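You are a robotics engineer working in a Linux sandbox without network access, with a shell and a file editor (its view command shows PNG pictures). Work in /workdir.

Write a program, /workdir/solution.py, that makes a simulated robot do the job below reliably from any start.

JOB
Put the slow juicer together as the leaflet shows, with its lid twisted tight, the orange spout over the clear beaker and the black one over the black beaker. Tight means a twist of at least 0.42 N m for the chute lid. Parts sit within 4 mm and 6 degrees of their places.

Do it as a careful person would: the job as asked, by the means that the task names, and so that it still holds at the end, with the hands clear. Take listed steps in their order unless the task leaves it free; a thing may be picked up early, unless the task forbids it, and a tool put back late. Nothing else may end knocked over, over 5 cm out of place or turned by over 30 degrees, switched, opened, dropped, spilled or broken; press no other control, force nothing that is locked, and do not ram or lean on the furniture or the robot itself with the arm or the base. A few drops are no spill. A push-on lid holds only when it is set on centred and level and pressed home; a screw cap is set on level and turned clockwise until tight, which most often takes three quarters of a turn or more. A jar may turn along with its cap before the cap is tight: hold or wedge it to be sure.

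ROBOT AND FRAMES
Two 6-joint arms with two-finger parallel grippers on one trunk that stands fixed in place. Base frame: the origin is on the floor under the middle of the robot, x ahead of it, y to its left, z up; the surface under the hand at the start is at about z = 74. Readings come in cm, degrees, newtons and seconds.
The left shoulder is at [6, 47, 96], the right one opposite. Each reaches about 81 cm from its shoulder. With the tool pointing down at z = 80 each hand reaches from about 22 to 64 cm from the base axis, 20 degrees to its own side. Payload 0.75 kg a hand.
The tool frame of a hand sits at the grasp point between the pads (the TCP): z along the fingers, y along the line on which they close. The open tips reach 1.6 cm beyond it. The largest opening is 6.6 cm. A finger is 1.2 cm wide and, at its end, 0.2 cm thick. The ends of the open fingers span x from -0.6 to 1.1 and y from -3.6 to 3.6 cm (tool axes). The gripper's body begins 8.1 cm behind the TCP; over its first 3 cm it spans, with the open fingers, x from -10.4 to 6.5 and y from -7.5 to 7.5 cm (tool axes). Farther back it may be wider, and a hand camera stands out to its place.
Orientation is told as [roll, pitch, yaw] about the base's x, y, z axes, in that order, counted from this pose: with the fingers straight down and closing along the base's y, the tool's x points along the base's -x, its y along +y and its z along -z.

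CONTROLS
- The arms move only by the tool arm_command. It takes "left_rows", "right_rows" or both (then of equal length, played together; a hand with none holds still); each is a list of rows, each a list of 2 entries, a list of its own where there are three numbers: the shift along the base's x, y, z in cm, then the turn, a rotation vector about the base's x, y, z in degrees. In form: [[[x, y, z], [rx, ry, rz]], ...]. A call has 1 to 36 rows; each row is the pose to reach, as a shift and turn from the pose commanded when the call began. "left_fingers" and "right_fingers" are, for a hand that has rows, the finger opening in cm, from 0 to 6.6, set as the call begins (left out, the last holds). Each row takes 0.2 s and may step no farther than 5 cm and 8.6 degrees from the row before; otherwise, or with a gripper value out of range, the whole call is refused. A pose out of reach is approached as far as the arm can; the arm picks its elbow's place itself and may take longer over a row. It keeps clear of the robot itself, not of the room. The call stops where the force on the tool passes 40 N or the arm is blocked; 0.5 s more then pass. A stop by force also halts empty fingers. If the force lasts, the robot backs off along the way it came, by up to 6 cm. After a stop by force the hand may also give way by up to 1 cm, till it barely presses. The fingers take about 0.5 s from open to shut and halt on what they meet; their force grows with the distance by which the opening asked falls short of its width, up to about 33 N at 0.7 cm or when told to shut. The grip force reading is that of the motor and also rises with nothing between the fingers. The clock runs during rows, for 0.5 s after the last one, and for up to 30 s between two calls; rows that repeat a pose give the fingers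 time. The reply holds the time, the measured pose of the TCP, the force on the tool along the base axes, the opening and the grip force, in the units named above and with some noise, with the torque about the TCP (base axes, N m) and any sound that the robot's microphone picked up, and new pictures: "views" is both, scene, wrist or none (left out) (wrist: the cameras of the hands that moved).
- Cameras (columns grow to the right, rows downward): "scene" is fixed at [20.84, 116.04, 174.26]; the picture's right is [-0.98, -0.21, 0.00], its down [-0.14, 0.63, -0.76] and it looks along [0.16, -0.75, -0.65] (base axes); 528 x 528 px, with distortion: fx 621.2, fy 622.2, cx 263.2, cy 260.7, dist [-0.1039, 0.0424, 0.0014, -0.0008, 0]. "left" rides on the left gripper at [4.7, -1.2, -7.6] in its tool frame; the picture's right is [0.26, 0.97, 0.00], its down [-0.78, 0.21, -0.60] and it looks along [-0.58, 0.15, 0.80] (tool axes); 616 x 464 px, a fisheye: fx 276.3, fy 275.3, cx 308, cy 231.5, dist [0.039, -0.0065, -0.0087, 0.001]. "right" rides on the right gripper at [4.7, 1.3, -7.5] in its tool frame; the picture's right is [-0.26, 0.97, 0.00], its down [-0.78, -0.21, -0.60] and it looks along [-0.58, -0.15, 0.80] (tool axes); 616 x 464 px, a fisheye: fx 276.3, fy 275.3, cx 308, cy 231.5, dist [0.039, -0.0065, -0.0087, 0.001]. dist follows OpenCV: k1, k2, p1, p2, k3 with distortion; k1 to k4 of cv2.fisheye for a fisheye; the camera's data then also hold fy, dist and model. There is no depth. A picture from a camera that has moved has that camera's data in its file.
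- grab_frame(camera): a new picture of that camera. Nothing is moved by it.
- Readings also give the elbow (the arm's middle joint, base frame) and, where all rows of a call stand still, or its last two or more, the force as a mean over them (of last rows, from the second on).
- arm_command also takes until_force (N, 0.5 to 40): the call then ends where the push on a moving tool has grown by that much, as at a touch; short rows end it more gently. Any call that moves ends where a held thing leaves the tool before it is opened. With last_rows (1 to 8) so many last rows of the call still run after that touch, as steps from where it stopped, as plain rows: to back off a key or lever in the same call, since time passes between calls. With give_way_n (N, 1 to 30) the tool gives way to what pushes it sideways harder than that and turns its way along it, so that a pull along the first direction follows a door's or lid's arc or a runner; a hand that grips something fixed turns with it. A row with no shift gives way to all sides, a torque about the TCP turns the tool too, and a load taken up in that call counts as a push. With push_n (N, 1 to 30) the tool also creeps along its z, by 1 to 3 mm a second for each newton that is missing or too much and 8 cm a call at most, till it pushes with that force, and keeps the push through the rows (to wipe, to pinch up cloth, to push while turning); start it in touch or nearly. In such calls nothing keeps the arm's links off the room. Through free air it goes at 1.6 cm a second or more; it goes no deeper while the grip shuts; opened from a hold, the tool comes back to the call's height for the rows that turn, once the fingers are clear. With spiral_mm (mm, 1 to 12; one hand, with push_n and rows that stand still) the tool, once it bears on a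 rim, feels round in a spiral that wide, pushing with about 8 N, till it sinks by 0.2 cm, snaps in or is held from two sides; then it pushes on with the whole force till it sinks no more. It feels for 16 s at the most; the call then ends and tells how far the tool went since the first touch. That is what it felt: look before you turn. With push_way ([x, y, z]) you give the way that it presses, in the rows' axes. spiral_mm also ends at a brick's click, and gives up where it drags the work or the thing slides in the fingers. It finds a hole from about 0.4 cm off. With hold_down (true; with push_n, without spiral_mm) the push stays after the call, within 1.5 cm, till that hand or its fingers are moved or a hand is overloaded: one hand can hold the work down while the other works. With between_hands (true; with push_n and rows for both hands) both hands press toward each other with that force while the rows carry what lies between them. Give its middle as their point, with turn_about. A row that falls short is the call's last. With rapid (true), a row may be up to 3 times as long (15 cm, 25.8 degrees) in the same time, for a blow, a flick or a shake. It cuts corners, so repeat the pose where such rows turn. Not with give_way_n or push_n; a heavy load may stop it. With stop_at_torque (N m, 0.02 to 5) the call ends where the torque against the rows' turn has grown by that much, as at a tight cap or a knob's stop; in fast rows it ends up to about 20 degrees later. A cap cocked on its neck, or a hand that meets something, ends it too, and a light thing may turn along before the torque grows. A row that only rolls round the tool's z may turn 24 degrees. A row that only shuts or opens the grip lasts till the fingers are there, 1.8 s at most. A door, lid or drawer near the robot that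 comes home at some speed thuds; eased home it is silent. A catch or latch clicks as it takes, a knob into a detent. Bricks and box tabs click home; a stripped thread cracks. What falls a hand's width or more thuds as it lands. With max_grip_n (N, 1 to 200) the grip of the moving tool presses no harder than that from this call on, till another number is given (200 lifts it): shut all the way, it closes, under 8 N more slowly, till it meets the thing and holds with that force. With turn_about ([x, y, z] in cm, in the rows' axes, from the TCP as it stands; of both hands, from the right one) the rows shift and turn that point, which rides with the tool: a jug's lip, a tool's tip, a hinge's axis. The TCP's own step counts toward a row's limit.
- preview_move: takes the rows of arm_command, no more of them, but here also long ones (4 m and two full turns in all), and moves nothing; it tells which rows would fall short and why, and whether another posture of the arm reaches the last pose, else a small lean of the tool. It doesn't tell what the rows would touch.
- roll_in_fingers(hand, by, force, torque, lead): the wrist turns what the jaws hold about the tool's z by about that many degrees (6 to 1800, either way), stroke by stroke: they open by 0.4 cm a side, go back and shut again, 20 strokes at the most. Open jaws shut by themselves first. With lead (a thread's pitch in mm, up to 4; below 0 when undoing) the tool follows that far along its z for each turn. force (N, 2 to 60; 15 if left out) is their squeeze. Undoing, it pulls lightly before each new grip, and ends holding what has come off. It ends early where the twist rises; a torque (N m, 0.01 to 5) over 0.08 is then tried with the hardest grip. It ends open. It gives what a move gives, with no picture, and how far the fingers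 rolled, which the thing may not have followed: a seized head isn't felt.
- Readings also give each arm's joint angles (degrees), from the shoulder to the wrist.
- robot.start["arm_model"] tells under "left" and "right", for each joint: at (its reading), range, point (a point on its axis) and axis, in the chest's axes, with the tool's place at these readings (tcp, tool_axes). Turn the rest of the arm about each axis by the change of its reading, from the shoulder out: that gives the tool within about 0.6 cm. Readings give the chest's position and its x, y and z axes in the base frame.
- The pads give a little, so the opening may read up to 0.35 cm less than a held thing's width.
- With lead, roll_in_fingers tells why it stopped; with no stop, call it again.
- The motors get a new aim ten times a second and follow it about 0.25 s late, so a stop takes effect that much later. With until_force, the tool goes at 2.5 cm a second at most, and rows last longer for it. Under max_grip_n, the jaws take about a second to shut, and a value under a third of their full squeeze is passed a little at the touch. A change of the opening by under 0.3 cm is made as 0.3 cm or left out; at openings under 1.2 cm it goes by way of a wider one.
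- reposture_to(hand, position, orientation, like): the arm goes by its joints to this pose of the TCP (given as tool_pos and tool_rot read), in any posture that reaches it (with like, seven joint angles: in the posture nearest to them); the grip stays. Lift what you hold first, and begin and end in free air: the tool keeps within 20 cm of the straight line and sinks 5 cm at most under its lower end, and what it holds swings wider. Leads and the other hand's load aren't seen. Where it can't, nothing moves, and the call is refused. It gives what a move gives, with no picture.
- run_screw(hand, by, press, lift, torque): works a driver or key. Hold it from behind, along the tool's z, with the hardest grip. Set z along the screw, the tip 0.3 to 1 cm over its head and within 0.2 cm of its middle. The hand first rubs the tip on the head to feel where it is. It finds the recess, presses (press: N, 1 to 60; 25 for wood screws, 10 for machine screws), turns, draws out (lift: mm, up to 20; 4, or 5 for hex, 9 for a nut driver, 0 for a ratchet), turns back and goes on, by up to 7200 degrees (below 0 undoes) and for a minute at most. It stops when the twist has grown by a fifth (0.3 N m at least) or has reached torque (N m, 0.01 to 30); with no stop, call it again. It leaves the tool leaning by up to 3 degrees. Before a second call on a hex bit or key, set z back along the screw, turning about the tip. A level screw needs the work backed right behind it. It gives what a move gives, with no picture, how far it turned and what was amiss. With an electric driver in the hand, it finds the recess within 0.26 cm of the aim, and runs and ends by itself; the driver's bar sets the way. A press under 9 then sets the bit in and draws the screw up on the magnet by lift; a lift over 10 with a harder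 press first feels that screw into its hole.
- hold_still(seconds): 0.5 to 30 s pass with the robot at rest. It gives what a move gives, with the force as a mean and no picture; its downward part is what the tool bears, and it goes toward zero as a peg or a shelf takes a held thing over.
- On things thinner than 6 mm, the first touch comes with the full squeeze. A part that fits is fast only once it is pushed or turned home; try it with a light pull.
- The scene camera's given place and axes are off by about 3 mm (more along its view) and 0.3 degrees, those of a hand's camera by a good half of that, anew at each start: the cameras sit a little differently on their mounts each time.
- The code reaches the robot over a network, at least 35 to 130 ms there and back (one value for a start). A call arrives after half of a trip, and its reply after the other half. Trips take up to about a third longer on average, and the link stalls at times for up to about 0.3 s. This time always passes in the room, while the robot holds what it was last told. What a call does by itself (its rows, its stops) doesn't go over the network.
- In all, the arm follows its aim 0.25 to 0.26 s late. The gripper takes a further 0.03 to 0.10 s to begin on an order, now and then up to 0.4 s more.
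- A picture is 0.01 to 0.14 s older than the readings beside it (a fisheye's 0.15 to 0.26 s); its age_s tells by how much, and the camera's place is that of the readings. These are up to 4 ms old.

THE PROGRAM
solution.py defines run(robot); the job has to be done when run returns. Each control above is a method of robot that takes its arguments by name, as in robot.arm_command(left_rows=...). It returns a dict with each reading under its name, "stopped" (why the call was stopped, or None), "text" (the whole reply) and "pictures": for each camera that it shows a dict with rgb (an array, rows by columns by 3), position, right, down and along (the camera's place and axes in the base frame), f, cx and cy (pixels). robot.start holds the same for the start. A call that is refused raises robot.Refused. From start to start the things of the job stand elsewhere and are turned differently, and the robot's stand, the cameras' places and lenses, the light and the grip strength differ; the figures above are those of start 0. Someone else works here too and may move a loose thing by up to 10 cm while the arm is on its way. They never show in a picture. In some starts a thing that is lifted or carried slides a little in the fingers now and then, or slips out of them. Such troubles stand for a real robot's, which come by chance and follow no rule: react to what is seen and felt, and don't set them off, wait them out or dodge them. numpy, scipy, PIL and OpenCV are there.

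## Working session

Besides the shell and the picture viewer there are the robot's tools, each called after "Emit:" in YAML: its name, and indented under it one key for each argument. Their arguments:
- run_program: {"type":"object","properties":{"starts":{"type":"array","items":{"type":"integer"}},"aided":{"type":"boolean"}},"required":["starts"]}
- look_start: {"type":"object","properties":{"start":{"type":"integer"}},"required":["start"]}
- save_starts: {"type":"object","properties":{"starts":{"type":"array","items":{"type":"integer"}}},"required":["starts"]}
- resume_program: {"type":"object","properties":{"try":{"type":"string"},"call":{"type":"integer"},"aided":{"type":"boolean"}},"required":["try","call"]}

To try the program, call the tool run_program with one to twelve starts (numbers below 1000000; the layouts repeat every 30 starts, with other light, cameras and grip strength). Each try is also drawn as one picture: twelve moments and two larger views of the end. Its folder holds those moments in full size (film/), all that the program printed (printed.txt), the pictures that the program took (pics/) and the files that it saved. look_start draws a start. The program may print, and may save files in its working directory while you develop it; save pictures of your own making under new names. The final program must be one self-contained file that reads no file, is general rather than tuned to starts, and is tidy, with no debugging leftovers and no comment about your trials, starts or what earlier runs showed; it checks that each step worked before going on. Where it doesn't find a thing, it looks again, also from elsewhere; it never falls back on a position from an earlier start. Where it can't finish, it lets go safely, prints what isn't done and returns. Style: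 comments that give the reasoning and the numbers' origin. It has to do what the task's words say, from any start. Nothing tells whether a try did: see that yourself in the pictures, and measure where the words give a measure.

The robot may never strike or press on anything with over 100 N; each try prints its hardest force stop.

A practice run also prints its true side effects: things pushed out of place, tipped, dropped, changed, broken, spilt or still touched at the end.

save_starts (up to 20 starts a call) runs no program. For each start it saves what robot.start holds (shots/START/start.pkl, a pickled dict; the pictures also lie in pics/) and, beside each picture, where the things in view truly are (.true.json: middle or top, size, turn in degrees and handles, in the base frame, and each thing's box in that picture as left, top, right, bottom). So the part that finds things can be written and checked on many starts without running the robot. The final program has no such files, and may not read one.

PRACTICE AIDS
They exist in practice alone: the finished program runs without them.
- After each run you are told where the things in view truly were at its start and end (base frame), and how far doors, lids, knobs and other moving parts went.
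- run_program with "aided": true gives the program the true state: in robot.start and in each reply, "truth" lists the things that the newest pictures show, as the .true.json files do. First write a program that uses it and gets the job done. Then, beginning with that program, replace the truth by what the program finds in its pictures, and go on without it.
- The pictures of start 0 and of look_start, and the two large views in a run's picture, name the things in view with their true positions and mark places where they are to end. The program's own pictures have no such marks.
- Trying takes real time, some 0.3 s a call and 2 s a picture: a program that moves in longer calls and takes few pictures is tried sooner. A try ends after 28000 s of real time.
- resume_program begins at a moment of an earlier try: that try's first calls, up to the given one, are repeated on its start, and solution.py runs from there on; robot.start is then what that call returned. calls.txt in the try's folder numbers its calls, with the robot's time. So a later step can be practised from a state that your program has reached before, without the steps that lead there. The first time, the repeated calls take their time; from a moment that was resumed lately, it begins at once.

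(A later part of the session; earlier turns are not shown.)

```bash
cd /workdir && cat src/e_world.py
```

```text
# ---------------------------------------------------------------- where things are

TABLE = 74.0
GRID = np.dstack(np.broadcast_arrays(*np.mgrid[16:90:0.6, -70:82:0.6], TABLE))
SURE = 0.8  # a part that is taken for a similar one fits with a quality of 0.7 or so
FLAT = np.array([0, 0, 0.03, 0.2, 0.2, 0])  # how truly a part stands on the table
ASLANT = np.array([0, 0, 0.2, 3, 3, 5])  # and how truly it lies there
# The leaflet is an A3 sheet that leans back; its origin is the middle of its foot.
LEAFLET = np.array([(0, -21, 0), (0, 21, 0), (13.5, 21, 26.5), (13.5, -21, 26.5)])


def lies(place):
    return 30 < lean(place) < 150


def rest(place):
    return ASLANT if lies(place) else FLAT


class Thing:
    """A part. Its pose is kept relative to its holder: an arm, the base, or None (the room)."""

    def __init__(self, name, slot):
        self.name, self.shape, self.slot = name, SHAPES[name], slot
        self.holder = self.local = None
        self.trust = 0  # the quality of its last fits


class World:
    """A Kalman filter over the parts' poses and the arms' errors.

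    The hands truly lie degrees away from where they are read, nearly as if each joint had a
    fixed offset. Every fitted part tells of these offsets, and of its camera's mounting.
    """

    def __init__(self, arms):
        self.arms = arms
        slots = (slice(k, k + 6) for k in itertools.count(0, 6))
        self.joints = {arm: next(slots) for arm in arms}
        self.mounts = {arm: next(slots) for arm in arms}
        self.things = {name: Thing(name, next(slots)) for name in SHAPES}
        self.mean = np.zeros(next(slots).start)
        self.cover = np.zeros((len(self.mean),) * 2)
        self.last = {arm: arm.q for arm in arms}
        self.bare = np.zeros(GRID.shape[:2], bool)
        self.leaflet = pose((200, 0, 0))  # out of everyone's way until it is found
        for arm in arms:
            self.loosen(self.joints[arm], [1.2, 1.0, 1.2, 3.0, 2.5, 2.5])
            self.loosen(self.mounts[arm], [0.12, 0.12, 0.15, 0.2, 0.2, 0.2])

    def loosen(self, slot, deviations):
        self.cover[slot, slot] += np.diag(deviations) ** 2

    def shake(self, thing, deviations):
        """Adds doubt to a thing's pose, along the room's axes."""
        self.cover[thing.slot, thing.slot] += doubt(deviations, self.frame(thing), self.pivot(thing))

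    def pivot(self, thing):
        """The point about which a thing would turn: between the pads, or else its middle."""
        if thing.holder in self.arms:
            return apply(inverse(self.frame(thing)) @ self.frame(thing.holder), UP)
        return thing.shape.middle

    def put(self, thing, place, deviations, holder=None):
        """Forgets where a thing was and takes it to be at this pose."""
        thing.holder = holder
        thing.local = inverse(self.frame(holder)) @ place
        self.mean[thing.slot] = self.cover[thing.slot] = self.cover[:, thing.slot] = 0
        self.shake(thing, deviations)

    def jolt(self):
        """A touch may shift the base a little, and the parts on it within their play."""
        base = self.things["base"]
        self.shake(base, [0.07, 0.07, 0, 0, 0, 0.2])
        for thing in self.known():
            if thing.holder is base:
                self.shake(thing, [0.05, 0.05, 0.02, 0.2, 0.2, 1])

    def forget(self, thing):
        thing.holder, thing.local, thing.trust = None, None, 0

    def frame(self, what, mean=None):
        """The true pose of a thing or of an arm's tool."""
        mean = self.mean if mean is None else mean
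        if what is None:
            return np.eye(4)
        if what in self.joints:
            return what.forward(what.q + mean[self.joints[what]])
        return self.frame(what.holder, mean) @ what.local @ nudge(mean[what.slot])

    def camera(self, arm, mean=None):
        mean = self.mean if mean is None else mean
        return self.frame(arm, mean) @ arm.mount @ nudge(mean[self.mounts[arm]])

    def joints_for(self, arm, tool):
        """The readings at which the tool truly has this pose, or None."""
        q = arm.backward(tool)
        return None if q is None else q - self.mean[self.joints[arm]]

    def known(self):
        return [thing for thing in self.things.values() if thing.local is not None]

    def drift(self, arm):
        """The offsets change a little with the posture: some 0.3 degrees over a long move."""
        travel = np.abs(arm.q - self.last[arm]).max()
        self.loosen(self.joints[arm], np.full(6, 0.02 + 0.03 * np.sqrt(travel)))
        self.last[arm] = arm.q

    def expect(self, arm, thing):
        """A thing's pose before a camera, and how it changes with the filter's state."""
        def seen(mean):
            return inverse(self.camera(arm, mean)) @ self.frame(thing, mean)

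        guess = seen(self.mean)
        slots, link = [self.mounts[arm], self.joints[arm]], thing
        while isinstance(link, Thing):
            slots, link = slots + [link.slot], link.holder
        change = np.zeros((6, len(self.mean)))
        for k in np.r_[tuple(slots)]:
            mean = self.mean.copy()
            mean[k] += 0.01
            change[:, k] = step_of(inverse(guess) @ seen(mean)) / 0.01
        return guess, change

    def sure(self):
        return [thing for thing in self.known() if thing.holder or thing.trust > SURE]

    def in_the_way(self, arm, thing, guess, among=None):
        """The other things that may hide some of it, with their poses before the camera."""
        def bearing(shape, place):
            middle = apply(place, shape.middle)
            size = np.hypot(shape.reach, shape.height / 2) / np.linalg.norm(middle)
            return unit(middle), np.arcsin(min(size, 1))

        back, others = inverse(self.camera(arm)), []
        way, size = bearing(thing.shape, guess)
        for other in self.known() if among is None else among:
            place = back @ self.frame(other)
            other_way, other_size = bearing(other.shape, place)
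            if other is not thing and np.arccos(min(way @ other_way, 1)) < size + other_size:
                others.append((other.shape, place))
        return others

    def match(self, view, thing):
        """Fits a thing where the filter expects it, within its doubt."""
        guess, change = self.expect(view.arm, thing)
        spread = change @ self.cover @ change.T + self.noise(thing, guess)
        if thing.shape.round:
            spread[5] = spread[:, 5] = 0
            spread[5, 5] = 1e-4
        shape = thing.shape
        if thing.name == "seal" and thing.holder is view.arm:  # rubber gives between the pads
            across = self.frame(view.arm)[:3, 1] @ self.frame(thing)[:3, :3]
            squash = 1 - view.arm.width / (2 * shape.radius)
            shape = Stack([(shape, pose(axes=np.eye(3) - squash * np.outer(across, across)))])
        match = Match(view, shape, guess, spread, self.in_the_way(view.arm, thing, guess))
        match.change = change
        return match

    def match_stack(self, view):
        """Fits the base with all that is on it, which brings the single fits near enough."""
        base = self.things["base"]
        parts = [thing for thing in self.known() if thing.holder is base]
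        if not parts:
            return
        guess, change = self.expect(view.arm, base)
        back, camera = inverse(self.frame(base)), inverse(self.camera(view.arm))
        stack = Stack([(thing.shape, back @ self.frame(thing)) for thing in [base, *parts]])
        others = [(thing.shape, camera @ self.frame(thing)) for thing in self.known()
                  if thing is not base and thing not in parts]
        noise = np.diag([0.12, 0.12, 0.12, 0.5, 0.5, 1]) ** 2
        fit = Match(view, stack, guess, change @ self.cover @ change.T + noise, others)
        if fit.holds():
            self.update(change, noise, fit)

    def regain(self, view, thing, first):
        """Fits a thing that may have slid in the fingers or got stuck on its way down, from
        many guesses; the auger's go all round. Keeps the best if it clearly beats the first."""
        place = self.frame(thing)
        pivot = pose(apply(place, self.pivot(thing)))
        wide = [0.4, 0.4, 0.7, 8, 8, 8] if thing.holder else rest(place) + [0.4, 0.4, 0, 0, 0, 6]
        before = thing.local, self.mean.copy(), self.cover.copy()
        # Among the many rims of the stack, some wrong pose always fits a little better.
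        mark = first.close + 0.11 if thing.holder is self.things["base"] else 0
        best = max(mark, first.close * first.holds() + 0.02), None, first
        dice = np.random.default_rng(0)
        for k in range(16):
            guess = pivot @ nudge(dice.normal(0, wide) * (k % 2)) @ inverse(pivot) @ place
            if thing.shape.bead:
                guess = guess @ pose(axes=about_z(k // 2 * 45 + k % 2 * 22))
            self.put(thing, guess, np.multiply(wide, [0.7] * 5 + [1.5]), thing.holder)
            fit = self.match(view, thing)
            if fit.holds() and fit.close > best[0]:
                best = fit.close, (thing.local, self.mean.copy(), self.cover.copy()), fit
        thing.local, self.mean, self.cover = best[1] or before
        return best[2]

    @staticmethod
    def noise(thing, guess):
        """What a fit is off by at best: half a pixel sideways, and in range what half a pixel
        and 0.1 mm make of the part's apparent size (the lens has 276 px to the radian)."""
        eye = inverse(guess)[:3, 3] - thing.shape.middle
        pixel = np.linalg.norm(eye) / 276
        noise = np.diag(np.repeat([0.02 + pixel / 2, 0.3 + 25 * pixel / thing.shape.reach], 3)) ** 2
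        noise[:3, :3] += np.outer(eye, eye) * ((0.01 + pixel / 2) / thing.shape.radius) ** 2
        return noise

    def learn(self, thing, match):
        self.update(match.change, self.noise(thing, match.guess), match)

    def update(self, change, noise, match):
        """The filter's update, in information form since a fit may leave some ways open."""
        spread = change @ self.cover @ change.T + noise
        gain = self.cover @ change.T @ np.linalg.inv(np.eye(6) + match.weight @ spread)
        self.mean = self.mean + gain @ match.pull
        cover = self.cover - gain @ match.weight @ change @ self.cover
        self.cover = (cover + cover.T) / 2

    def columns(self, thing):
        """Upright cylinders (x, y, top, radius) that enclose a thing."""
        place, shape = self.frame(thing), thing.shape
        if lean(place) > 30:
            radius = np.hypot(shape.reach, shape.height / 2)
            return [(*apply(place, shape.middle) + UP * shape.reach, radius)]
        return [(*apply(place, (x, 0, top)), radius) for x, radius, top in shape.bulk]

    def apart(self, thing, points):
        """How far points lie from a thing, seen from above."""
        return np.min([np.linalg.norm(points[..., :2] - (x, y), axis=-1) - radius
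                       for x, y, _, radius in self.columns(thing)], axis=0)

    def overlooks(self, arm, points):
        """Whether a camera looks down on points by 20 degrees at least. At a flatter angle
        things run into each other and into the background, and their range is a guess."""
        return unit(self.camera(arm)[:3, 3] - points)[..., 2] > np.sin(np.radians(20))

    def candidates(self, view, thing, stance, count):
        """The few places on the table at which a thing's colour shows best."""
        back = inverse(self.camera(view.arm))
        colour, points = thing.shape.sole if lean(stance) > 150 else thing.shape.mark
        points = apply(stance, points)
        wide = np.hypot(*apply(stance, thing.shape.skin)[:, :2].T).max()
        around = circle((wide if lies(stance) else thing.shape.radius) + 1.3,
                        points[:, 2].mean(), 16)
        near = view.share_of(colour, apply(back, GRID[:, :, None] + points[::6]))[0] > 0.3
        inside, shown = view.share_of(colour, apply(back, GRID[near][:, None] + points))
        outside = view.share_of(colour, apply(back, GRID[near][:, None] + around))[0]
        worth = np.zeros(near.shape)
        worth[near] = (inside - 0.8 * outside) * (shown > 0.6)
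        worth = cv2.GaussianBlur(worth, (0, 0), 0.7) * self.overlooks(view.arm, GRID)
        for other in self.sure():
            if other is not thing and other.holder not in self.arms:
                worth[self.apart(other, GRID) < thing.shape.radius / 2] = 0
        peaks = (worth == maximum_filter(worth, 7)) & (worth > 0.25)
        return [back @ pose(place) @ stance
                for place in GRID[peaks][np.argsort(-worth[peaks])[:count]]]

    def turnings(self, view, thing, guess):
        """The turns of a guess that are worth trying, and by how much each may be off."""
        now = heading((self.camera(view.arm) @ guess)[:, 0])
        if thing.name == "base":  # it faces the robot, with the juice to the right
            return np.arange(-126, -50, 18) - now, 7
        if not thing.shape.keys:
            return ([0], 0.01) if thing.shape.round else ([0, 120, 240], 30)
        turns = np.arange(0, 360, 6)
        worth = np.array([sum(weight * np.prod(view.share_of(
            colour, apply(guess @ pose(axes=about_z(a)), key[:, :3])))
            for colour, key, weight in thing.shape.keys) for a in turns])
        best = heading(sum(toward(a) for a in turns[worth > worth.max() - 0.1]))
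        return best + np.array([-30, -15, 0, 15, 30]), 7

    def spot(self, view, thing, fallen):
        """The best fit of a thing anywhere on the table in this picture, or None."""
        def fitted(guess, spin):
            # The colour places it to a cm across the view; the camera's pose may be degrees
            # off, which also makes the range doubtful by some per cent.
            eye, place = inverse(guess)[:3, 3], self.camera(view.arm) @ guess
            spread = doubt([0.7, 0.7, 0.7, 3, 3, 12 * lies(place)], place, shape.middle)
            spread[:3, :3] += np.outer(eye, eye) * 0.05**2
            spread[5, 5] += spin**2
            others = self.in_the_way(view.arm, thing, guess, self.sure())
            return Match(view, shape, guess, spread, others)

        shape, fits = thing.shape, []
        guesses = self.candidates(view, thing, np.eye(4), 5)
        if fallen and shape.topples:
            for stance in [shape.upended, *map(shape.lying, range(0, 360, 30))]:
                guesses += self.candidates(view, thing, stance, 2)
        for guess in guesses:
            for _ in range(2):
                turns, spin = self.turnings(view, thing, guess)
                fit = max((fitted(guess @ pose(axes=about_z(angle)), spin) for angle in turns),
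                          key=lambda match: match.close)
                guess = fit.pose
            fits.append(fit)
        return max(fits, key=Match.likeness, default=None)

    def adopt(self, view, thing, fit):
        """Takes a thing to rest on the table where it was spotted, unless another one fits
        there better; one that fits worse was taken for it. Tells whether it did."""
        camera, shape = self.camera(view.arm), thing.shape
        place = camera @ fit.pose
        axes, height = place[:3, :3], apply(shape.lying(0), shape.middle)[2]
        if not lies(place):
            axes = about_z(heading(place[:, 0])) @ turn([180 * (lean(place) > 90), 0, 0])
            height = shape.height / 2
        ray = apply(place, shape.middle) - camera[:3, 3]
        middle = camera[:3, 3] + ray * (TABLE + height - camera[2, 3]) / ray[2]
        rivals = [other for other in self.known() if other is not thing and other.holder is None
                  and self.apart(other, middle) < shape.radius / 2]
        if any(other.trust > fit.quality() - 0.05 for other in [thing, *rivals]):
            return False
        for other in rivals:
            self.forget(other)
        self.put(thing, pose(middle - axes @ shape.middle, axes), rest(place) + [3, 3, 0, 0, 0, 5])
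        fit.guess, fit.change = self.expect(view.arm, thing)
        fit.pull = fit.weight @ step_of(inverse(fit.guess) @ fit.pose)
        self.learn(thing, fit)
        thing.trust = fit.quality()
        return True

    def read(self, view, focus=None):
        """Learns from all known things that show, with most care from one of them, and looks
        for those that are missing or in doubt. Gives the things that it saw."""
        self.drift(view.arm)
        self.match_stack(view)
        fits = {}
        for thing in sorted(self.known(), key=lambda t: (t is focus, -t.shape.reach)):
            if thing.holder in self.arms and thing.holder is not view.arm:
                continue
            fit = self.match(view, thing)
            good = 1 if thing.shape.bead else 0.68 if thing.holder in self.arms else 0.85
            if thing is focus and fit.quality() < good:
                fit = self.regain(view, thing, fit)
            if fit.holds():
                self.learn(thing, fit)
                fits[thing] = fit
            plain = fit.shown > 0.6 and self.overlooks(view.arm, self.frame(thing)[:3, 3])
            if plain or thing is focus:
                thing.trust = fit.holds() * ((thing.trust or fit.quality()) + fit.quality()) / 2
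        missed = [thing for thing in self.things.values() if thing not in self.sure()]
        while missed:
            # The likest first: it then keeps a similar part from being taken for it.
            found = {thing: self.spot(view, thing, thing is focus) for thing in missed}
            found = {t: fit for t, fit in found.items() if fit and fit.likeness() > 0.56}
            missed = sorted(found, key=lambda thing: found[thing].likeness())
            if missed:
                thing = missed.pop()
                if self.adopt(view, thing, found[thing]):
                    fits[thing] = found[thing]
        self.map_table(view)
        return {thing: fit for thing, fit in fits.items() if thing.local is not None}

    def map_table(self, view):
        """Notes where bare table shows."""
        view.back = inverse(self.camera(view.arm))
        self.bare |= view.at(view.colours, view.project(apply(view.back, GRID))) == TOP

    def place_leaflet(self, views):
        """Takes the leaflet to stand where its outline meets most edges, behind the base."""
        outline = np.vstack([line(a, b)[3::6, :6] for a, b in zip(LEAFLET, np.roll(LEAFLET, 1, 0))])
        spots = np.mgrid[8:34:0.8, -20:45:0.8, :1].reshape(3, -1).T
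        spots += self.frame(self.things["base"])[:3, 3]
        best = -np.inf
        for axes in map(about_z, range(-18, 19, 2)):
            points, worth = spots[:, None] + outline[:, :3] @ axes.T, 0
            for view in views:
                pixels, ahead = (view.project(apply(view.back, points + step))
                                 for step in (0, 0.1 * outline[:, 3:] @ axes.T))
                near = 1 / (1 + (view.gap(pixels, (ahead - pixels)[..., ::-1] * [1, -1]) / 4) ** 2)
                worth += (view.at(view.free, pixels) * (near - 0.4)).sum(1)
            if worth.max() > best:
                best, self.leaflet = worth.max(), pose(spots[worth.argmax()], axes)
```

```bash
cd /workdir && cat src/f_plan.py src/g_hand.py
```

```text
# ---------------------------------------------------------------- grips and free space

class Grip:
    """How a part is held, and where it belongs on the base.

    seat: its place in the base's frame; on: the part that centres it
    depth: how far under its top the fingers reach
    width: its thickness there; gap: the opening with which the fingers come and go
    wall: the radius of the wall that they pinch; without it they take it across
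    entry: how far over its seat it first meets the things around it
    drop: how far over its seat it is let go, where the fingers can't follow it down
    turn: the least turn after which it fits its seat again
    slack: up to this height it counts as down; caught on something, it would stand higher
    """

    def __init__(self, seat, depth, width, gap, tilts, entry,
                 on="base", wall=0, drop=0, turn=1, slack=0.5, force=200):
        self.seat, self.depth, self.width, self.gap = pose(seat), depth, width, gap
        self.tilts, self.entry, self.on, self.wall = tilts, entry, on, wall
        self.drop, self.turn, self.slack, self.force = drop, turn, slack, force

    def holds(self, shape, lying):
        """The tool's poses on the part, for a hand that comes along the part's x. A lying
        part is best taken from its side, where the fingers can come so near to that."""
        for tilt in self.tilts + (66, 73) * (lying and not self.wall):
            # The part of a finger below the top is centred on the line of touch. Its end
            # is 0.9 cm wide, and its lower edge rises 11 degrees less than the tool's axis.
            depth = self.depth if self.wall else 0.7 * self.depth
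            behind = min(depth * np.tan(np.radians(tilt + 11)), 9 if self.wall else 2.8)
            ahead = 0.9 * np.cos(np.radians(tilt))
            sag = ((behind + ahead) / 2) ** 2 / (2 * self.wall) if self.wall else 0
            axes = tool_axes(0, tilt)
            for side in (-1, 1) if self.wall else (0,):
                corner = [(behind - ahead) / 2, side * (self.wall - sag / 2),
                          shape.height - self.depth]
                yield pose(corner - axes @ [0.8, 0, 1.65], axes)


class ConeGrip(Grip):
    """The funnel's wall slopes at 45 degrees, so the fingers close across it at that angle."""

    def holds(self, shape, lying):
        for roll in (-90, 90):
            axes = tool_axes(0, 45) @ about_z(roll)
            rim = np.array([-self.wall, 0, shape.height - 0.1])
            yield pose(rim + axes @ [-0.25, 0, self.depth - 1.65], axes)


STEEP = (10, 20, 30, 38, 45, 51, 56)
# In the leaflet's order. Heights: the tray's seats at 1.0, the chamber's floor 0.3 over the
# deck and its rim 7.5, the lid's chute 5.7 over that rim.
GRIPS = {
    "pulp beaker": Grip((-SEAT, 0, 1.2), 2.5, 5.8, OPEN, STEEP[1:], entry=0.6, slack=0.3),
    "juice beaker": Grip((SEAT, 0, 1.2), 2.5, 5.8, OPEN, STEEP[1:], entry=0.6, slack=0.3),
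    "seal": Grip((0, 0, DECK), 0.75, 3.0, 4.8, STEEP[:5], entry=4.0, force=5),
    "chamber": Grip((0, 0, DECK), 2.0, 0.3, 2.4, STEEP, entry=4.0, wall=4.85, turn=360),
    "cage": Grip((0, 0, DECK + 0.4), 0.95, 0.4, 2.0, STEEP, entry=7.3, on="chamber", wall=4.32,
                 drop=1.9),
    "strainer": Grip((0, 0, DECK + 0.4), 0.95, 0.3, 2.0, STEEP, entry=7.3, wall=3.83, drop=1.4),
    "auger": Grip((0, 0, DECK + 0.95), 1.3, 1.5, 3.4, STEEP, entry=6.7, turn=60, slack=0.8),
    "lid": Grip((0, 0, DECK + 7.0), 4.9, 4.8, OPEN, STEEP, entry=1.2, on="chamber", slack=0.3),
    "funnel": ConeGrip((0, 0, DECK + 12.0), 1.7, 0.3, 2.0, (), entry=1.7, on="lid", wall=4.4),
    "pusher": Grip((0, 0, DECK + 8.75), 1.7, 2.7, 4.4, STEEP, entry=6.8, on="lid"),
}
# The strainer is heavy at its top, and tends to land on that if it falls. It is then pinched
# between the hole in its floor and its outside.
UPENDED = {"strainer": Grip((0, 0, 0), 0.7, 1.7, 3.0, (30, 38, 45, 51), entry=0, wall=2.6)}
BACK = 7.0  # the hand looks at a part from this far back along the fingers


def backed(tool, distance):
    return shifted(tool, -distance * tool[:3, 2])


def matched(place, hold, planned, turn):
    """The tool's pose at a hold on a part, turned about the part's axis, by a multiple of a
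    turn, as near as it goes to a planned pose."""
    spin = wrap(heading((inverse(place) @ planned)[:, 1]) - heading(hold[:, 1]))
    return place @ pose(axes=about_z(turn * round(spin / turn))) @ hold


class Space:
    """What one hand, with what it holds, has to keep clear of. All is told in balls (hand)
    and upright cylinders (things)."""

    def __init__(self, world, arm, opening, held=None, absent=(), touch=()):
        """held: a shape and its pose in the tool's frame; touch: things that the finger tips
        and the held part may come to; they may then also come close to the table."""
        self.world, self.arm = world, arm
        levels = np.array([1.7, 0, -1.6, -3.3, -4.4, -5.5, -7])
        fingers = np.hstack([finger_sections(opening, side, levels) for side in (-1, 1)])
        near = fingers[:2].reshape(-1, 3)
        if held:
            near = np.r_[near, apply(held[1], held[0].skin)]
        # The gripper's rail, its two cameras and its body, within the given outer measures.
        body = [(x, y, -8.4, 1.4) for x in (-1.3, 1.3) for y in np.linspace(-6.3, 6.3, 7)]
        body += [(5.0, 1.2 * arm.sign, -8.8, 2.0), (-8.0, 0, -11.5, 3.0), (-4.5, 0, -12, 3.0),
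                 (0, 0, -13, 4.2), (0, 0, -17, 4.2), (0, 0, -21, 4.2)]
        points = np.r_[near, fingers[2:].reshape(-1, 3)]
        self.balls = np.r_[np.c_[points, np.zeros(len(points))], body]
        self.radii = np.r_[self.balls[:, 3], [4.0] * 4]
        self.near = (np.arange(len(self.radii)) < len(near)) & bool(touch)
        columns = [(*column, thing in touch) for thing in world.known()
                   if thing.holder not in world.arms and thing not in absent
                   for column in world.columns(thing)]
        self.columns = np.array(columns or [(0, 0, 0, 0, 0)])
        self.spared = self.near[:, None] & (self.columns[:, 4] > 0)
        self.from_leaflet = inverse(world.leaflet)

    def clearance(self, q):
        """The least distance at these joint readings; below 0 something would touch."""
        elbow, wrist, axes = self.arm.links(q + self.world.mean[self.world.joints[self.arm]])
        points = np.r_[self.balls[:, :3] @ axes.T + wrist + HAND * axes[:, 2],
                       np.linspace(wrist, elbow, 5)[1:]]
        x, y, z = points.T
        cx, cy, top, radius, _ = self.columns.T
        things = np.maximum(np.hypot(x[:, None] - cx, y[:, None] - cy) - radius, z[:, None] - top)
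        platform = np.maximum(x - 18, z - 85)  # the one that the robot stands on
        # The leaflet with its stand is a wedge, taken larger by the 1.5 cm that it may be off.
        behind, aside, up = apply(self.from_leaflet, points).T
        leaflet = np.max([0.45 * up - 0.89 * (behind + 1.5), up - 27.5, abs(aside) - 22.5], axis=0)
        apart = np.min([np.where(self.spared, 99, things).min(1), platform, leaflet,
                        np.where(self.near, 15, 1) * (z - TABLE)], axis=0)
        return (apart - self.radii).min()

    def cost(self, tools):
        """How awkward it is to pass through these poses; infinite where it can't be done."""
        postures = [self.world.joints_for(self.arm, tool) for tool in tools]
        room = min(self.arm.room(q) for q in postures)
        if room < 0:
            return np.inf
        clearance = min(self.clearance(q) for q in postures)
        if clearance < 0.3:
            return np.inf
        return (max(0, 3 - room / 5) ** 2 + 2 * max(0, 2.0 - clearance) ** 2
                + (((postures[0][3:] - [0, 65, 0]) / [60, 45, 150]) ** 2).sum())

    def route(self, start, goal):
        """Postures from one to another, a row apart, over whatever is between them."""
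        def raised(q, up, back):
            tool = self.arm.forward(q)
            way = unit((tool[:3, 3] - self.arm.shoulder) * [1, 1, 0])
            return self.arm.backward(shifted(tool, up * UP - back * way))

        margin = min(2.5, self.clearance(start) - 0.2, self.clearance(goal) - 0.2)
        high = [self.arm.forward(q)[2, 3] for q in (start, goal)]
        best = (-np.inf, None)
        for over, back in itertools.product((None, 0, 4, 8, 13, 19, 26), (0, 6, -6, 14)):
            ways = [start, goal]
            if over is not None:
                ways[1:1] = [raised(q, max(high) + over - z, back) for q, z in zip(ways, high)]
            if (over is None and back) or any(self.arm.room(q) < -2 for q in ways[1:-1]):
                continue
            path = self.arm.paced(ways)
            least = min(self.clearance(q) for q in path)
            if least >= margin:
                return path
            best = max(best, (least, path), key=lambda pair: pair[0])
        if best[0] < min(margin, 0.5):
            raise Trouble("no free way for the %s hand" % self.arm.side)
        return best[1]


class Leg:
    """One carry: an arm takes a thing with the tool at `hold` on it and sets it down at a
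    `spot` on the table or, without one, on its seat; `taking` and `setting` are the tool's
    planned poses."""

    def __init__(self, cost, arm=None, hold=None, taking=None, setting=None, spot=None):
        self.cost, self.arm, self.hold, self.spot = cost, arm, hold, spot
        self.taking, self.setting = taking, setting


class Planner:
    """Chooses the arm, the hold and the directions from which the hand comes to take a part
    and to set it down; a round part may arrive turned any way."""

    TURNS = [pose(axes=about_z(angle)) for angle in range(0, 360, 10)]

    def __init__(self, world):
        self.world, self.base = world, world.things["base"]

    def seat(self, thing):
        grip = GRIPS[thing.name]
        base, on = self.world.frame(self.base), self.world.things[grip.on]
        off = apply(inverse(base) @ self.world.frame(on), 2 * on.shape.middle)
        return base @ shifted(grip.seat, off * [1, 1, 0])

    def grip(self, thing):
        """The grip for a thing as it now stands, or as it is held."""
        way = self.world.frame(thing.holder)[:3, 2] if thing.holder in self.world.arms else -UP
        upended = way @ self.world.frame(thing)[:3, 2] > 0.3
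        return UPENDED[thing.name] if upended and thing.name in UPENDED else GRIPS[thing.name]

    def space(self, arm, thing, seated):
        """The room for the fingers about a thing; on the stack they work close to the rest."""
        touch = [thing]
        if seated and "beaker" not in thing.name:
            touch += [t for t in self.world.known() if self.base in (t, t.holder)
                      and "beaker" not in t.name]
        return Space(self.world, arm, self.grip(thing).gap, absent=[thing], touch=touch)

    def holds(self, thing, grip):
        end = np.eye(4) if grip is GRIPS[thing.name] else thing.shape.upended
        return [(arm, end @ hold) for arm in self.world.arms
                for hold in grip.holds(thing.shape, lies(self.world.frame(thing)))]

    def as_held(self, thing):
        """The one hold of a thing that is in a hand already, and the costs of taking it so."""
        hold = inverse(self.world.frame(thing)) @ self.world.frame(thing.holder)
        return [(thing.holder, hold)], np.where(np.arange(len(self.TURNS)), np.inf, 0)[None]

    def costs(self, thing, holds, place, seated):
        """The cost of each hold at a place, for each turn of the hand about the part's axis."""
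        grip = GRIPS[thing.name]
        lift = UP * (grip.entry - grip.drop + 1.5 if seated else 3.0)
        spaces = {arm: self.space(arm, thing, seated) for arm in self.world.arms}
        costs = np.array([[spaces[arm].cost([tool, backed(tool, BACK), shifted(tool, lift)])
                           for tool in (place @ spin @ hold for spin in self.TURNS)]
                          for arm, hold in holds])
        if seated and thing.shape.bead:  # the auger may have to be turned 30 degrees either way
            costs += np.mean([np.roll(np.minimum(costs, 40), k, 1) for k in range(-3, 4)], 0)
        # From a tilt of 30 degrees both the part and its place show best.
        return costs + [[((60 - abs(lean(hold) - 90)) / 25) ** 2] for _, hold in holds]

    def join(self, thing, holds, place, first, goal, second, spot=None):
        """The best leg from a place to a goal, given the costs at both; it may cost infinity."""
        total = first[:, :, None] + second[:, None, :]
        if thing.shape.keys:
            total = np.where(np.eye(len(self.TURNS)), total, np.inf)
        k, i, j = np.unravel_index(total.argmin(), total.shape)
        arm, hold = holds[k]
        return Leg(total[k, i, j], arm, self.TURNS[i] @ hold, place @ self.TURNS[i] @ hold,
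                   goal @ self.TURNS[j] @ hold, spot)

    def free_spots(self, thing):
        """Bare places on the table with room for a thing, the roomiest and handiest first."""
        bare = self.world.bare | (self.world.apart(thing, GRID) < 1)
        room = 0.6 * distance_transform_edt(np.pad(bare, 1))[1:-1, 1:-1]
        for other in self.world.known():
            if other is not thing:
                room = np.minimum(room, self.world.apart(other, GRID))
        far = np.max([np.linalg.norm(GRID - arm.shoulder, axis=2) for arm in self.world.arms], 0)
        spare = room - thing.shape.reach
        worth = np.minimum(spare, 6) - 0.25 * far
        worth[(spare < 1.5) | (GRID[..., 0] < 26)] = -np.inf
        while np.isfinite(worth.max()):
            spot = GRID[np.unravel_index(worth.argmax(), worth.shape)]
            worth[np.linalg.norm(GRID - spot, axis=2) < 6] = -np.inf
            yield pose(spot)

    def stopovers(self, thing, holds, fresh):
        """Poses on the table, each with the costs there of the first holds and of fresh ones.
        A thing that stands on its head is laid on its side."""
        for spot in itertools.islice(self.free_spots(thing), 8):
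            if self.grip(thing) is not GRIPS[thing.name]:
                for angle in range(0, 360, 45):
                    lying = spot @ thing.shape.lying(angle)
                    yield lying, *(self.costs(thing, h, lying, False) for h in (holds, fresh))
                continue
            coming, leaving = (self.costs(thing, h, spot, False) for h in (holds, fresh))
            for k in range(0, len(self.TURNS), 2) if thing.shape.keys else (0,):
                yield spot @ self.TURNS[k], np.roll(coming, -k, 1), np.roll(leaving, -k, 1)

    def next_leg(self, thing):
        """Straight to its seat if a hand can; else to a place on the table from which one can.
        If there is none either, the leg costs infinity."""
        place = self.world.frame(thing)
        seat = shifted(self.seat(thing), UP * GRIPS[thing.name].drop)
        if thing.holder in self.world.arms:
            holds, taking = self.as_held(thing)
        else:
            holds = self.holds(thing, self.grip(thing))
            taking = self.costs(thing, holds, place, thing.holder is self.base)
        best = self.join(thing, holds, place, taking, seat, self.costs(thing, holds, seat, True))
        cost = best.cost - 10  # a second carry is worth avoiding
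        if cost < 6:
            return best
        fresh = self.holds(thing, GRIPS[thing.name])
        last = self.costs(thing, fresh, seat, True)
        for spot, coming, leaving in self.stopovers(thing, holds, fresh):
            first = self.join(thing, holds, place, taking, spot, coming, spot)
            second = self.join(thing, fresh, spot, leaving, seat, last)
            if first.cost + second.cost < cost:
                best, cost = first, first.cost + second.cost
            if cost < 6:
                break
        return best

    def way_out(self, thing):
        """A leg on which the thing in a hand is set down on the table."""
        holds, _ = self.as_held(thing)
        for spot in self.free_spots(thing):
            setting = self.costs(thing, holds, spot, False)
            if setting.min() < 12:
                spot = spot @ self.TURNS[setting.argmin()]
                return Leg(0, thing.holder, setting=spot @ holds[0][1], spot=spot)
        raise Trouble("there is no room for the %s" % thing.name)

    def stroke(self, lid):
        """A leg that turns the seated lid clockwise, as far as goes well, and by how much."""
        place, holds = pose(self.world.frame(lid)[:3, 3]), self.holds(lid, GRIPS[lid.name])
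        costs = self.costs(lid, holds, place, True)
        arcs = np.array([np.max([np.roll(costs, k, 1) for k in range(n + 1)], 0) - 1.2 * n
                         for n in range(2, 9)])
        n, k, i = np.unravel_index(arcs.argmin(), arcs.shape)
        if not np.isfinite(arcs[n, k, i]):
            raise Trouble("no hand can turn the lid")
        arm, hold = holds[k]
        return Leg(arcs[n, k, i], arm, hold, place @ self.TURNS[i] @ hold), 10 * (n + 2)


# ---------------------------------------------------------------- moving and looking

class Hand:
    """An arm in terms of true poses, as the filter knows them."""

    def __init__(self, arm, world):
        self.arm, self.world = arm, world

    @property
    def tool(self):
        return self.world.frame(self.arm)

    @property
    def held(self):
        return next((t for t in self.world.known() if t.holder is self.arm), None)

    def in_hand(self):
        return inverse(self.tool) @ self.world.frame(self.held)

    def space(self, **exceptions):
        held = self.held and (self.held.shape, self.in_hand())
        return Space(self.world, self.arm, self.arm.width if held else OPEN, held, **exceptions)

    def posture(self, tool):
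        q = self.world.joints_for(self.arm, tool)
        if self.arm.room(q) < -9:
            raise Trouble("the %s hand can't reach there" % self.arm.side)
        return q

    def play(self, path, **options):
        reason = self.arm.follow(path, **options)
        if reason:
            raise Trouble("the %s hand did not get there: %s" % (self.arm.side, reason))

    def travel(self, tool, **options):
        """Goes to a pose through free space."""
        self.play(self.space().route(self.arm.q, self.posture(tool)), **options)

    def line(self, tool, pace=1.5):
        """Postures along a straight line, so many cm apart, the last step shorter."""
        start = self.tool
        step = step_of(inverse(start) @ tool)
        rows = int(max(np.linalg.norm(step[:3]) / pace, np.linalg.norm(step[3:]) / 4)) + 1
        shares = np.r_[np.arange(1, rows + 1) / (rows + 0.3), 1] if rows > 1 else [1]
        return [self.posture(start @ nudge(share * step)) for share in shares]

    def straight(self, tool, pace=1.5, **options):
        self.play(self.line(tool, pace), **options)

    def miss(self, tool, point):
        """From where a point of the tool is to where it would be at this pose."""
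        return apply(tool, point) - apply(self.tool, point)

    def step(self, tool, point, **options):
        self.play([self.arm.short_step(self.posture(tool), point)], lead=0.85, **options)

    def settle(self, tool, within, point=(0, 0, 1)):
        """Friction leaves the hand a mm or three off; small steps take up the rest."""
        for _ in range(5):
            if np.linalg.norm(self.miss(tool, point) * [1, 1, 0.5]) < within:
                break
            self.step(tool, point, touching=True)

    def fingers(self, opening, **options):
        self.arm.follow([self.arm.q], fingers=opening, **options)

    def look(self, focus=None):
        """Whether a thing, or the one in the hand, was seen. A picture is up to 0.26 s old,
        so the hand first stands still for longer."""
        self.arm.wait(0.5)
        picture = self.arm.robot.grab_frame(camera=self.arm.side)["pictures"][self.arm.side]
        self.view, focus = View(picture, self.arm), focus or self.held
        if self.held:
            self.world.shake(self.held, [0.1, 0.1, 0.1, 1.5, 1.5, 1.5])
        return focus in self.world.read(self.view, focus)

    def sight(self, tool, thing):
        """How well a thing would show from a pose: its edges in sight, the nearer the better."""
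        now, self.arm.q = self.arm.q, self.posture(tool)
        place = inverse(self.world.camera(self.arm)) @ self.world.frame(thing)
        others = self.world.in_the_way(self.arm, thing, place)
        self.arm.q = now
        edges = self.view.in_sight(thing.shape, place, others)[0]
        return np.sqrt(len(edges)) / np.linalg.norm(place[:3, 3])

    def vantage(self, tool, thing):
        """The pose near a given one from which a thing shows best, past what the hand holds."""
        ahead, space = unit(tool[:3, 2] * [1, 1, 0]), self.space()
        shifts = [aside * np.cross(UP, ahead) - back * ahead + up * UP for aside, back, up
                  in itertools.product((-10, -6, -3, 0, 3, 6, 10), (0, 3, 7), (0, 4))]
        worth = [self.sight(shifted(tool, shift), thing) * (1 - 0.025 * np.linalg.norm(shift))
                 if space.cost([shifted(tool, shift)]) < 12 else 0 for shift in shifts]
        return shifted(tool, shifts[np.argmax(worth)]) if max(worth) else tool

    def park(self):
        out = -self.arm.sign
        if np.linalg.norm(self.tool[:3, 3] - [30, out * 50, 108]) > 5:
            self.travel(pose([30, out * 50, 108], tool_axes(0, 0)))
```

```bash
cd /workdir && cat src/h_job.py; cat pl.py; cat sm.sh; cat ly.py
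```

```text
# ---------------------------------------------------------------- the job

# Lookouts 34 cm over the table, as (x, y towards the hand's own side, azimuth inwards, tilt).
# The camera's clear part of the picture covers some 50 by 20 cm from there.
LOOKOUTS = [(35, 14, 35, 3), (50, 24, 15, 12), (50, 42, 0, 8), (36, 38, 0, 0)]
MORE_LOOKOUTS = [(30, 24, 70, 0), (46, 12, 50, 20), (60, 30, 20, 28), (44, 56, -20, 8)]
# Where a part that catches on a rim is tried next, in cm from where it seems to belong.
TRIES = [(0, 0), (0, 0), (0.22, 0.11), (-0.22, -0.11), (-0.11, 0.22), (0.11, -0.22)]
TIGHT = 0.42  # N m
SEATED = [0.18, 0.18, 0.1, 0.8, 0.8, 4]  # how truly a part lies once it is let go on its seat


class Job:
    def __init__(self, robot):
        arms = [Arm(robot, "left"), Arm(robot, "right")]
        self.world = World(arms)
        self.planner = Planner(self.world)
        self.hands = {arm: Hand(arm, self.world) for arm in arms}
        self.things = self.world.things
        self.base = self.things["base"]
        self.active = self.hands[arms[0]]
        self.left = list(GRIPS)
        for arm in arms:
            self.world.read(View(robot.start["pictures"][arm.side], arm))

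    def hand(self, arm):
        """An arm's hand, with the other one out of its way."""
        if self.active.arm is not arm:
            self.active.park()
            self.active = self.hands[arm]
        return self.active

    def look_out(self, arm, x, y, azimuth, tilt, sought=None):
        hand, out = self.hand(arm), -arm.sign
        hand.travel(pose([x, out * y + 5, TABLE + 34], tool_axes(-out * azimuth, tilt)),
                    fingers=OPEN)
        hand.look(sought)
        return hand.view

    def find(self, thing):
        """Looks from one place after another till a thing shows, the last hand first."""
        arms = sorted(self.hands, key=lambda arm: arm is not self.active.arm)
        for lookouts, arm in itertools.product((LOOKOUTS, MORE_LOOKOUTS), arms):
            for lookout in lookouts:
                if thing.local is None:
                    self.look_out(arm, *lookout, thing)
        if thing.local is None and not (thing is not self.base and self.on_seat(thing)):
            raise Trouble("the %s is nowhere to be seen" % thing.name)

    def on_seat(self, thing):
        """Whether a part that is not on the table has slid into its place."""
        seat = self.planner.seat(thing)
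        hand = self.hand(min(self.hands, key=lambda arm: abs(arm.shoulder[1] - seat[1, 3])))
        for aside in (-25, 25):
            axes = tool_axes(heading(seat[:3, 3] - hand.arm.shoulder) + aside, 25)
            hand.travel(backed(pose(seat[:3, 3] + UP * thing.shape.height, axes), BACK + 5))
            self.world.put(thing, seat, SEATED, self.base)
            if hand.look(thing) and thing.trust > SURE:
                return True
            self.world.forget(thing)
        return False

    def grasp(self, thing, leg):
        """Closes the fingers on a thing, after a look from above and one from close by."""
        hand, grip, world = self.hand(leg.arm), self.planner.grip(thing), self.world
        above = backed(leg.taking, BACK)
        hand.travel(shifted(above, UP * max(0, TABLE + 12 - above[2, 3])), fingers=OPEN)
        near = np.clip((grip.depth + 0.6) / abs(leg.hold[2, 2]), 2.5, BACK)
        for distance in (near, 0):
            if thing.holder is None:
                world.shake(thing, [0.25, 0.25, 0, 0, 0, 1.5])
            if not hand.look(thing):
                world.forget(thing)
                raise Trouble("the %s is not where it was" % thing.name)
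            tool = matched(world.frame(thing), leg.hold, leg.taking, 360 if thing.shape.keys else 1)
            moved = step_of(inverse(leg.taking) @ tool)
            if np.linalg.norm(moved[:3]) > 2 or np.linalg.norm(moved[3:]) > 12:
                raise Trouble("the %s has moved" % thing.name)
            hand.straight(backed(tool, distance), pace=2.0 if distance else 1.0,
                          fingers=max(grip.gap, 4.0) if distance else grip.gap)
        hand.settle(tool, 0.15)
        self.close(hand, thing)

    def close(self, hand, thing):
        grip = self.planner.grip(thing)
        hand.fingers(0, max_grip_n=grip.force)
        if grip.force < 8 or hand.arm.width > grip.width + 0.2:
            hand.arm.wait(1.5)  # a gentle grip shuts slowly, and any may begin late
        if not max(0.12, grip.width - 0.5) < hand.arm.width < grip.width + 0.4:
            raise Trouble("the fingers have not closed well on the %s" % thing.name)

    def take(self, thing, leg):
        self.grasp(thing, leg)
        hand, lift = self.active, 3.0
        if thing.holder is self.base:
            lift = max(GRIPS[thing.name].entry + 1.5 - self.offset(thing)[2, 3], 1.5)
        self.world.put(thing, self.world.frame(thing), [0.25, 0.25, 0.2, 3, 3, 4], leg.arm)
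        hand.straight(shifted(hand.tool, lift * UP))

    def offset(self, thing):
        """A thing's pose in the frame of its seat."""
        return inverse(self.planner.seat(thing)) @ self.world.frame(thing)

    def seated(self, thing):
        """The other parts are centred by what they sit on; a beaker only by the hand, and it
        is allowed the 4 mm of the job less the 1 mm that the pictures may be off."""
        off, middle = self.offset(thing), thing.shape.middle
        shift, drop = apply(off, middle) - middle, GRIPS[thing.name].drop
        if drop:  # it has fallen into the chamber or not; the lid will show if it stands proud
            return shift[2] < drop - 0.3 and np.hypot(*shift[:2]) < 0.9
        return (np.hypot(*shift[:2]) < (0.28 if "beaker" in thing.name else 0.55)
                and abs(shift[2]) < 0.4 and lean(off) < min(5.5, 17 / thing.shape.radius)
                and not (thing.shape.keys and abs(heading(off[:, 0])) > 6))

    def aim(self, leg, height, aside=(0, 0), spin=0):
        """The tool's pose with the held thing so high over where it is to go."""
        thing = self.active.held
        goal = shifted(self.planner.seat(thing) if leg.spot is None else leg.spot, (*aside, height))
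        hold = inverse(self.active.in_hand())
        tool = matched(goal, hold, leg.setting, GRIPS[thing.name].turn)
        return tool @ inverse(hold) @ pose(axes=about_z(spin)) @ hold

    def height(self, leg):
        """How high the held thing's underside is over where it is to go."""
        hand = self.active
        return -hand.miss(self.aim(leg, 0), hand.in_hand()[:3, 3])[2]

    def lower(self, leg, lowest, aside):
        """Lowers the held thing in short steps, each aimed afresh, till it is that low or
        bears on something. The arm then stays behind, with about 4 N to the cm; friction
        alone also holds it back at times, but shows as less than 4 N."""
        hand, height = self.active, self.height(leg)
        foot = hand.in_hand()[:3, 3]
        while height > lowest:
            height = max(height - 0.55, lowest)
            tool = self.aim(leg, height, aside)
            hand.step(tool, foot, touching=True)
            if -hand.miss(tool, foot)[2] > (0.7 if hand.arm.force[2] > 4 else 1.3):
                break

    def wind_in(self, leg, aside):
        """The auger's socket is six-sided and takes the shaft within 10 degrees. Resting on
        the shaft, the auger is turned to and fro, ever wider, till it has sunk."""
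        hand = self.active
        for spin in np.r_[4:16:4, 16:-16:-4, -16:32:4, 32:-33:-4]:
            height = self.height(leg)
            if not 0.5 < height < 3.5:
                break
            hand.play([hand.posture(self.aim(leg, height, aside, spin))], press=4)

    def insert(self, leg, entry, drop):
        """Brings the held thing down; where it catches, looks again and tries a little aside."""
        hand, thing = self.active, self.active.held
        height, lowest = entry + 0.5, drop - 0.25 if drop else -0.9
        down = drop + GRIPS[thing.name].slack
        for aside in TRIES:
            tool = self.aim(leg, height, aside)
            hand.straight(tool)
            hand.settle(tool, 0.1, hand.in_hand()[:3, 3])
            self.lower(leg, lowest, aside)
            if thing.shape.bead and leg.spot is None:
                self.wind_in(leg, aside)
            self.world.jolt()
            if self.height(leg) > down:
                hand.look()
            if self.height(leg) < down:
                return
            height = self.height(leg) + 0.9
        raise Trouble("the %s does not go down" % thing.name)

    def set_down(self, thing, leg):
        hand, grip, world = self.active, self.planner.grip(thing), self.world
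        entry, drop = (grip.entry, grip.drop) if leg.spot is None else (0.3, 0)
        if not hand.look():
            raise Trouble("the %s does not show in the hand" % thing.name)
        over = self.aim(leg, entry + 3)
        hand.travel(hand.vantage(over, self.things[grip.on]) if leg.spot is None else over)
        hand.look()
        hand.travel(self.aim(leg, entry + 1.5))
        hand.look()
        self.insert(leg, entry, drop)
        place = self.aim(leg, 0) @ hand.in_hand()
        place = place @ pose(axes=about_z(heading((inverse(place) @ world.frame(thing))[:, 0])))
        hand.fingers(grip.gap, max_grip_n=200)
        if leg.spot is None:
            world.put(thing, place, SEATED, self.base)
        else:
            world.put(thing, place, rest(place) + [0.3, 0.3, 0, 0, 0, 4])
        self.withdraw(thing)

    def withdraw(self, thing):
        """Draws the fingers back, and looks at the thing that they have let go."""
        hand = self.active
        hand.straight(backed(hand.tool, 3), pace=0.8)
        hand.straight(backed(hand.tool, BACK - 3), fingers=OPEN)
        for _ in range(3):
            if hand.look(thing):
                return
            hand.travel(hand.vantage(shifted(hand.tool, 4 * UP), thing))
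        self.world.forget(thing)
        raise Trouble("the %s does not show where it was put" % thing.name)

    def recover(self):
        """Frees the hand after a mishap; it keeps what it still holds."""
        hand = self.active
        hand.arm.wait(1.0)  # emptied fingers take that to shut
        if hand.held and hand.arm.width < 0.12:
            self.world.forget(hand.held)
        if not hand.held:
            hand.fingers(min(hand.arm.width + 1.7, OPEN), max_grip_n=200)
        for _ in range(6):
            if hand.space().clearance(hand.arm.q) > 1.0:
                break
            way = UP if hand.held else -hand.tool[:3, 2]
            with contextlib.suppress(Trouble):
                hand.straight(shifted(hand.tool, 2 * way))

    def fit(self, thing):
        """Brings a part to its seat, in as many carries as that takes."""
        for _ in range(10):
            try:
                if thing.local is None:
                    self.find(thing)
                if thing.holder is self.base and self.seated(thing):
                    return self.settle(thing)
                leg = self.planner.next_leg(thing)
                if not np.isfinite(leg.cost):
                    if thing.holder is None:  # something else may have been taken for it
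                        self.world.forget(thing)
                    raise Trouble("no hand can bring the %s to its place" % thing.name)
                if thing.holder is not leg.arm:
                    self.take(thing, leg)
                self.set_down(thing, leg)
            except Trouble as trouble:
                print("Trying again:", trouble)
                self.recover()
        raise Trouble("the %s is not in its place" % thing.name)

    def settle(self, thing, sunk=0):
        """A seated part stands level at a known height, which helps the later pictures."""
        off = self.offset(thing)
        place = pose([*apply(off, thing.shape.middle)[:2], -sunk], about_z(heading(off[:, 0])))
        self.world.put(thing, self.planner.seat(thing) @ place, [0.12, 0.12, 0.06, 0.4, 0.4, 2],
                       self.base)

    def fasten(self):
        """Gets the lid tight; after a mishap it is first put right again, if need be."""
        lid = self.things["lid"]
        for _ in range(3):
            try:
                return self.tighten()
            except Trouble as trouble:
                print("Trying again:", trouble)
                self.recover()
                self.fit(lid)
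        raise Trouble("the lid does not get tight")

    def tighten(self):
        """Screws the lid down in strokes. The chamber's spout comes up against the base's rim,
        which keeps it from turning along, and a press keeps it from riding up there.

        The wrist's friction adds some 0.14 N m to the reading, give or take 0.15. The twist
        grows by 0.02 N m a degree, so the lid is turned on for 14 degrees after it first reads
        tight, unless it reads 0.3 more, as it does at the thread's end."""
        lid = self.things["lid"]
        leg, arc = self.planner.stroke(lid)
        self.grasp(lid, leg)
        hand, peak, beyond, total = self.active, 0, 0, 0

        def turned(angle, up=0):
            axis = pose(self.world.frame(lid)[:3, 3])
            spun = shifted(axis, up * UP) @ pose(axes=about_z(angle)) @ inverse(axis)
            return hand.posture(spun @ start)

        def done():
            return beyond >= 14 or peak > TIGHT + 0.3 or total > 240

        while True:
            start, angle = hand.tool, 0
            while angle < arc and not done():
                step = 6 if peak < 0.12 else 3 if peak < TIGHT else 2
                angle, total = angle + step, total + step
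                hand.play([turned(-angle)], press=min(8 + 30 * peak, 24))
                twist = hand.arm.torque[2] - 0.14
                beyond += step * (peak > TIGHT and twist > TIGHT - 0.1)
                peak = max(peak, twist)
            if done():
                break
            hand.fingers(OPEN)
            hand.play([turned(a, 0.5) for a in np.r_[-angle:0:5.0, 0]])
            hand.look(lid)
            tool = matched(self.world.frame(lid), leg.hold, leg.taking, 1)
            hand.straight(tool)
            hand.settle(tool, 0.2)
            self.close(hand, lid)
        start = hand.tool
        hand.play([hand.arm.q, turned(1.5)])  # the strain goes out before the fingers open
        hand.fingers(OPEN)
        self.world.jolt()
        self.withdraw(lid)
        if peak < TIGHT:
            raise Trouble("the lid turns freely")
        self.settle(lid, 0.3)

    def assemble(self):
        views = [self.look_out(arm, *lookout) for arm in self.hands for lookout in LOOKOUTS]
        self.find(self.base)
        self.world.place_leaflet(views)
        for name in GRIPS:
            self.fit(self.things[name])
            if name == "lid":
                self.fasten()
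            self.left.remove(name)

    def leave(self):
        """Sets down what the hand may still hold, and takes the hand away."""
        hand = self.active
        for attempt in range(4):
            try:
                if hand.held and attempt < 2:
                    self.set_down(hand.held, self.planner.way_out(hand.held))
                elif hand.held:
                    self.let_go()
                return hand.park()
            except Trouble as trouble:
                print("Trying again:", trouble)
                self.recover()

    def let_go(self):
        """Lowers the held thing right where it is till it bears on something, and opens."""
        hand, thing = self.active, self.active.held
        fall = self.world.frame(thing)[2, 3] - TABLE + 1
        hand.arm.follow(hand.line(shifted(hand.tool, -fall * UP), 0.8), until_force=10)
        self.world.forget(thing)
        self.recover()


def run(robot):
    job = Job(robot)
    try:
        job.assemble()
    except Trouble as trouble:
        print("Stopped: %s. Not done: %s." % (trouble, ", ".join(job.left)))
        job.recover()
    job.leave()
from replay import *
d=glob.glob('runs/%s_start%s'%(sys.argv[1],sys.argv[2]))[0]
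L,W,a,v=load('%s/look%03d.pkl'%(d,int(sys.argv[3]))); W.read(v,W.things.get(L['asked']))
for t in W.known(): print(t.name, t.holder and (getattr(t.holder,'name',None) or t.holder.side), W.frame(t)[:3,3], '%.2f'%t.trust)
for a in W.arms: print(a.side,W.mean[W.joints[a]])
P=Planner(W); th=W.things[sys.argv[4]]; holds=P.holds(th)
seat=shifted(P.seat(th),UP*GRIPS[th.name].drop)
c1=P.costs(th,holds,W.frame(th),False); c2=P.costs(th,holds,seat,True)
for (arm,h),x,y in zip(holds,c1,c2): print(arm.side,round(180-lean(h)),'%.1f %.1f'%(x.min(),y.min()))
#!/bin/bash
# short summary of runs: sm.sh 016
for d in runs/$1*; do echo "## ${d##*_} $(tail -1 $d/log.txt)"; grep -E "Trying|NOT SEATED|STOP|NOTE|Not done|Error|Traceback|cost .* \[|down \([-0-9]+\.|wind [0-9.]+ > ([1-9]|0.[5-9])" $d/log.txt | grep -v "hand was stopped" | sed 's/; the commanded pose.*//' | cut -c1-${2:-130} | head -${3:-14}; grep press\  $d/log.txt | grep "w4" | tail -7 | sed -E 's/.*T \[ *[-0-9.]+ +[-0-9.]+ +([-0-9.]+)\].*/\1/' | tr '\n' ' '; echo; done
from replay import *
from multiprocessing import Pool
cv2.setNumThreads(1)
def one(f):
    L,W,a,v=load(f); out=[]; done=False
    for name,th in W.things.items():
        t=L['truth'].get(TN[name])
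        if t and t['tilt']>30 and t['centre'][2]<80 and W.overlooks(a,np.array(t['centre'])) and v.at(v.free,v.project(apply(inverse(W.camera(a)),t['centre']+circle(3.5,0,8)))).all():
            if not done: W.read(v); done=True
            W.forget(th); t0=time.time(); m=W.spot(v,th,True); dt=time.time()-t0
            if m is None: out.append((f,name,0,'none',None)); continue
            P=W.camera(a)@m.pose; e=apply(P,th.shape.middle)-t['centre']
            out.append((f,name,m.likeness(),'q%.2f sh%.2f err %.1f lean %.0f/%d d%.0f %.1fs'%(m.quality(),m.shown,np.linalg.norm(e),lean(P),t['tilt'],np.linalg.norm(m.pose[:3,3]),dt),fit_size(draw(v,[m],S=3,pad=20),150) if np.linalg.norm(e)<6 else None))
    return out
if __name__=='__main__':
    fs=sum((sorted(glob.glob('runs/%s*/look*.pkl'%r)) for r in sys.argv[1:]),[])
    L=pickle.load(open(fs[5],'rb')); print(list(L['truth'].values())[0])
    with Pool(2) as p: R=sum(p.map(one,fs),[])
    for r in R: print(r[0][14:16],r[0][-7:-4],r[1],'%.2f'%r[2],r[3])
    R=[r for r in R if r[4]][:40]; mont([r[4] for r in R],'v/a.png',8,1,labels=['%s %.2f'%(r[0][-7:-4],r[2]) for r in R])
```

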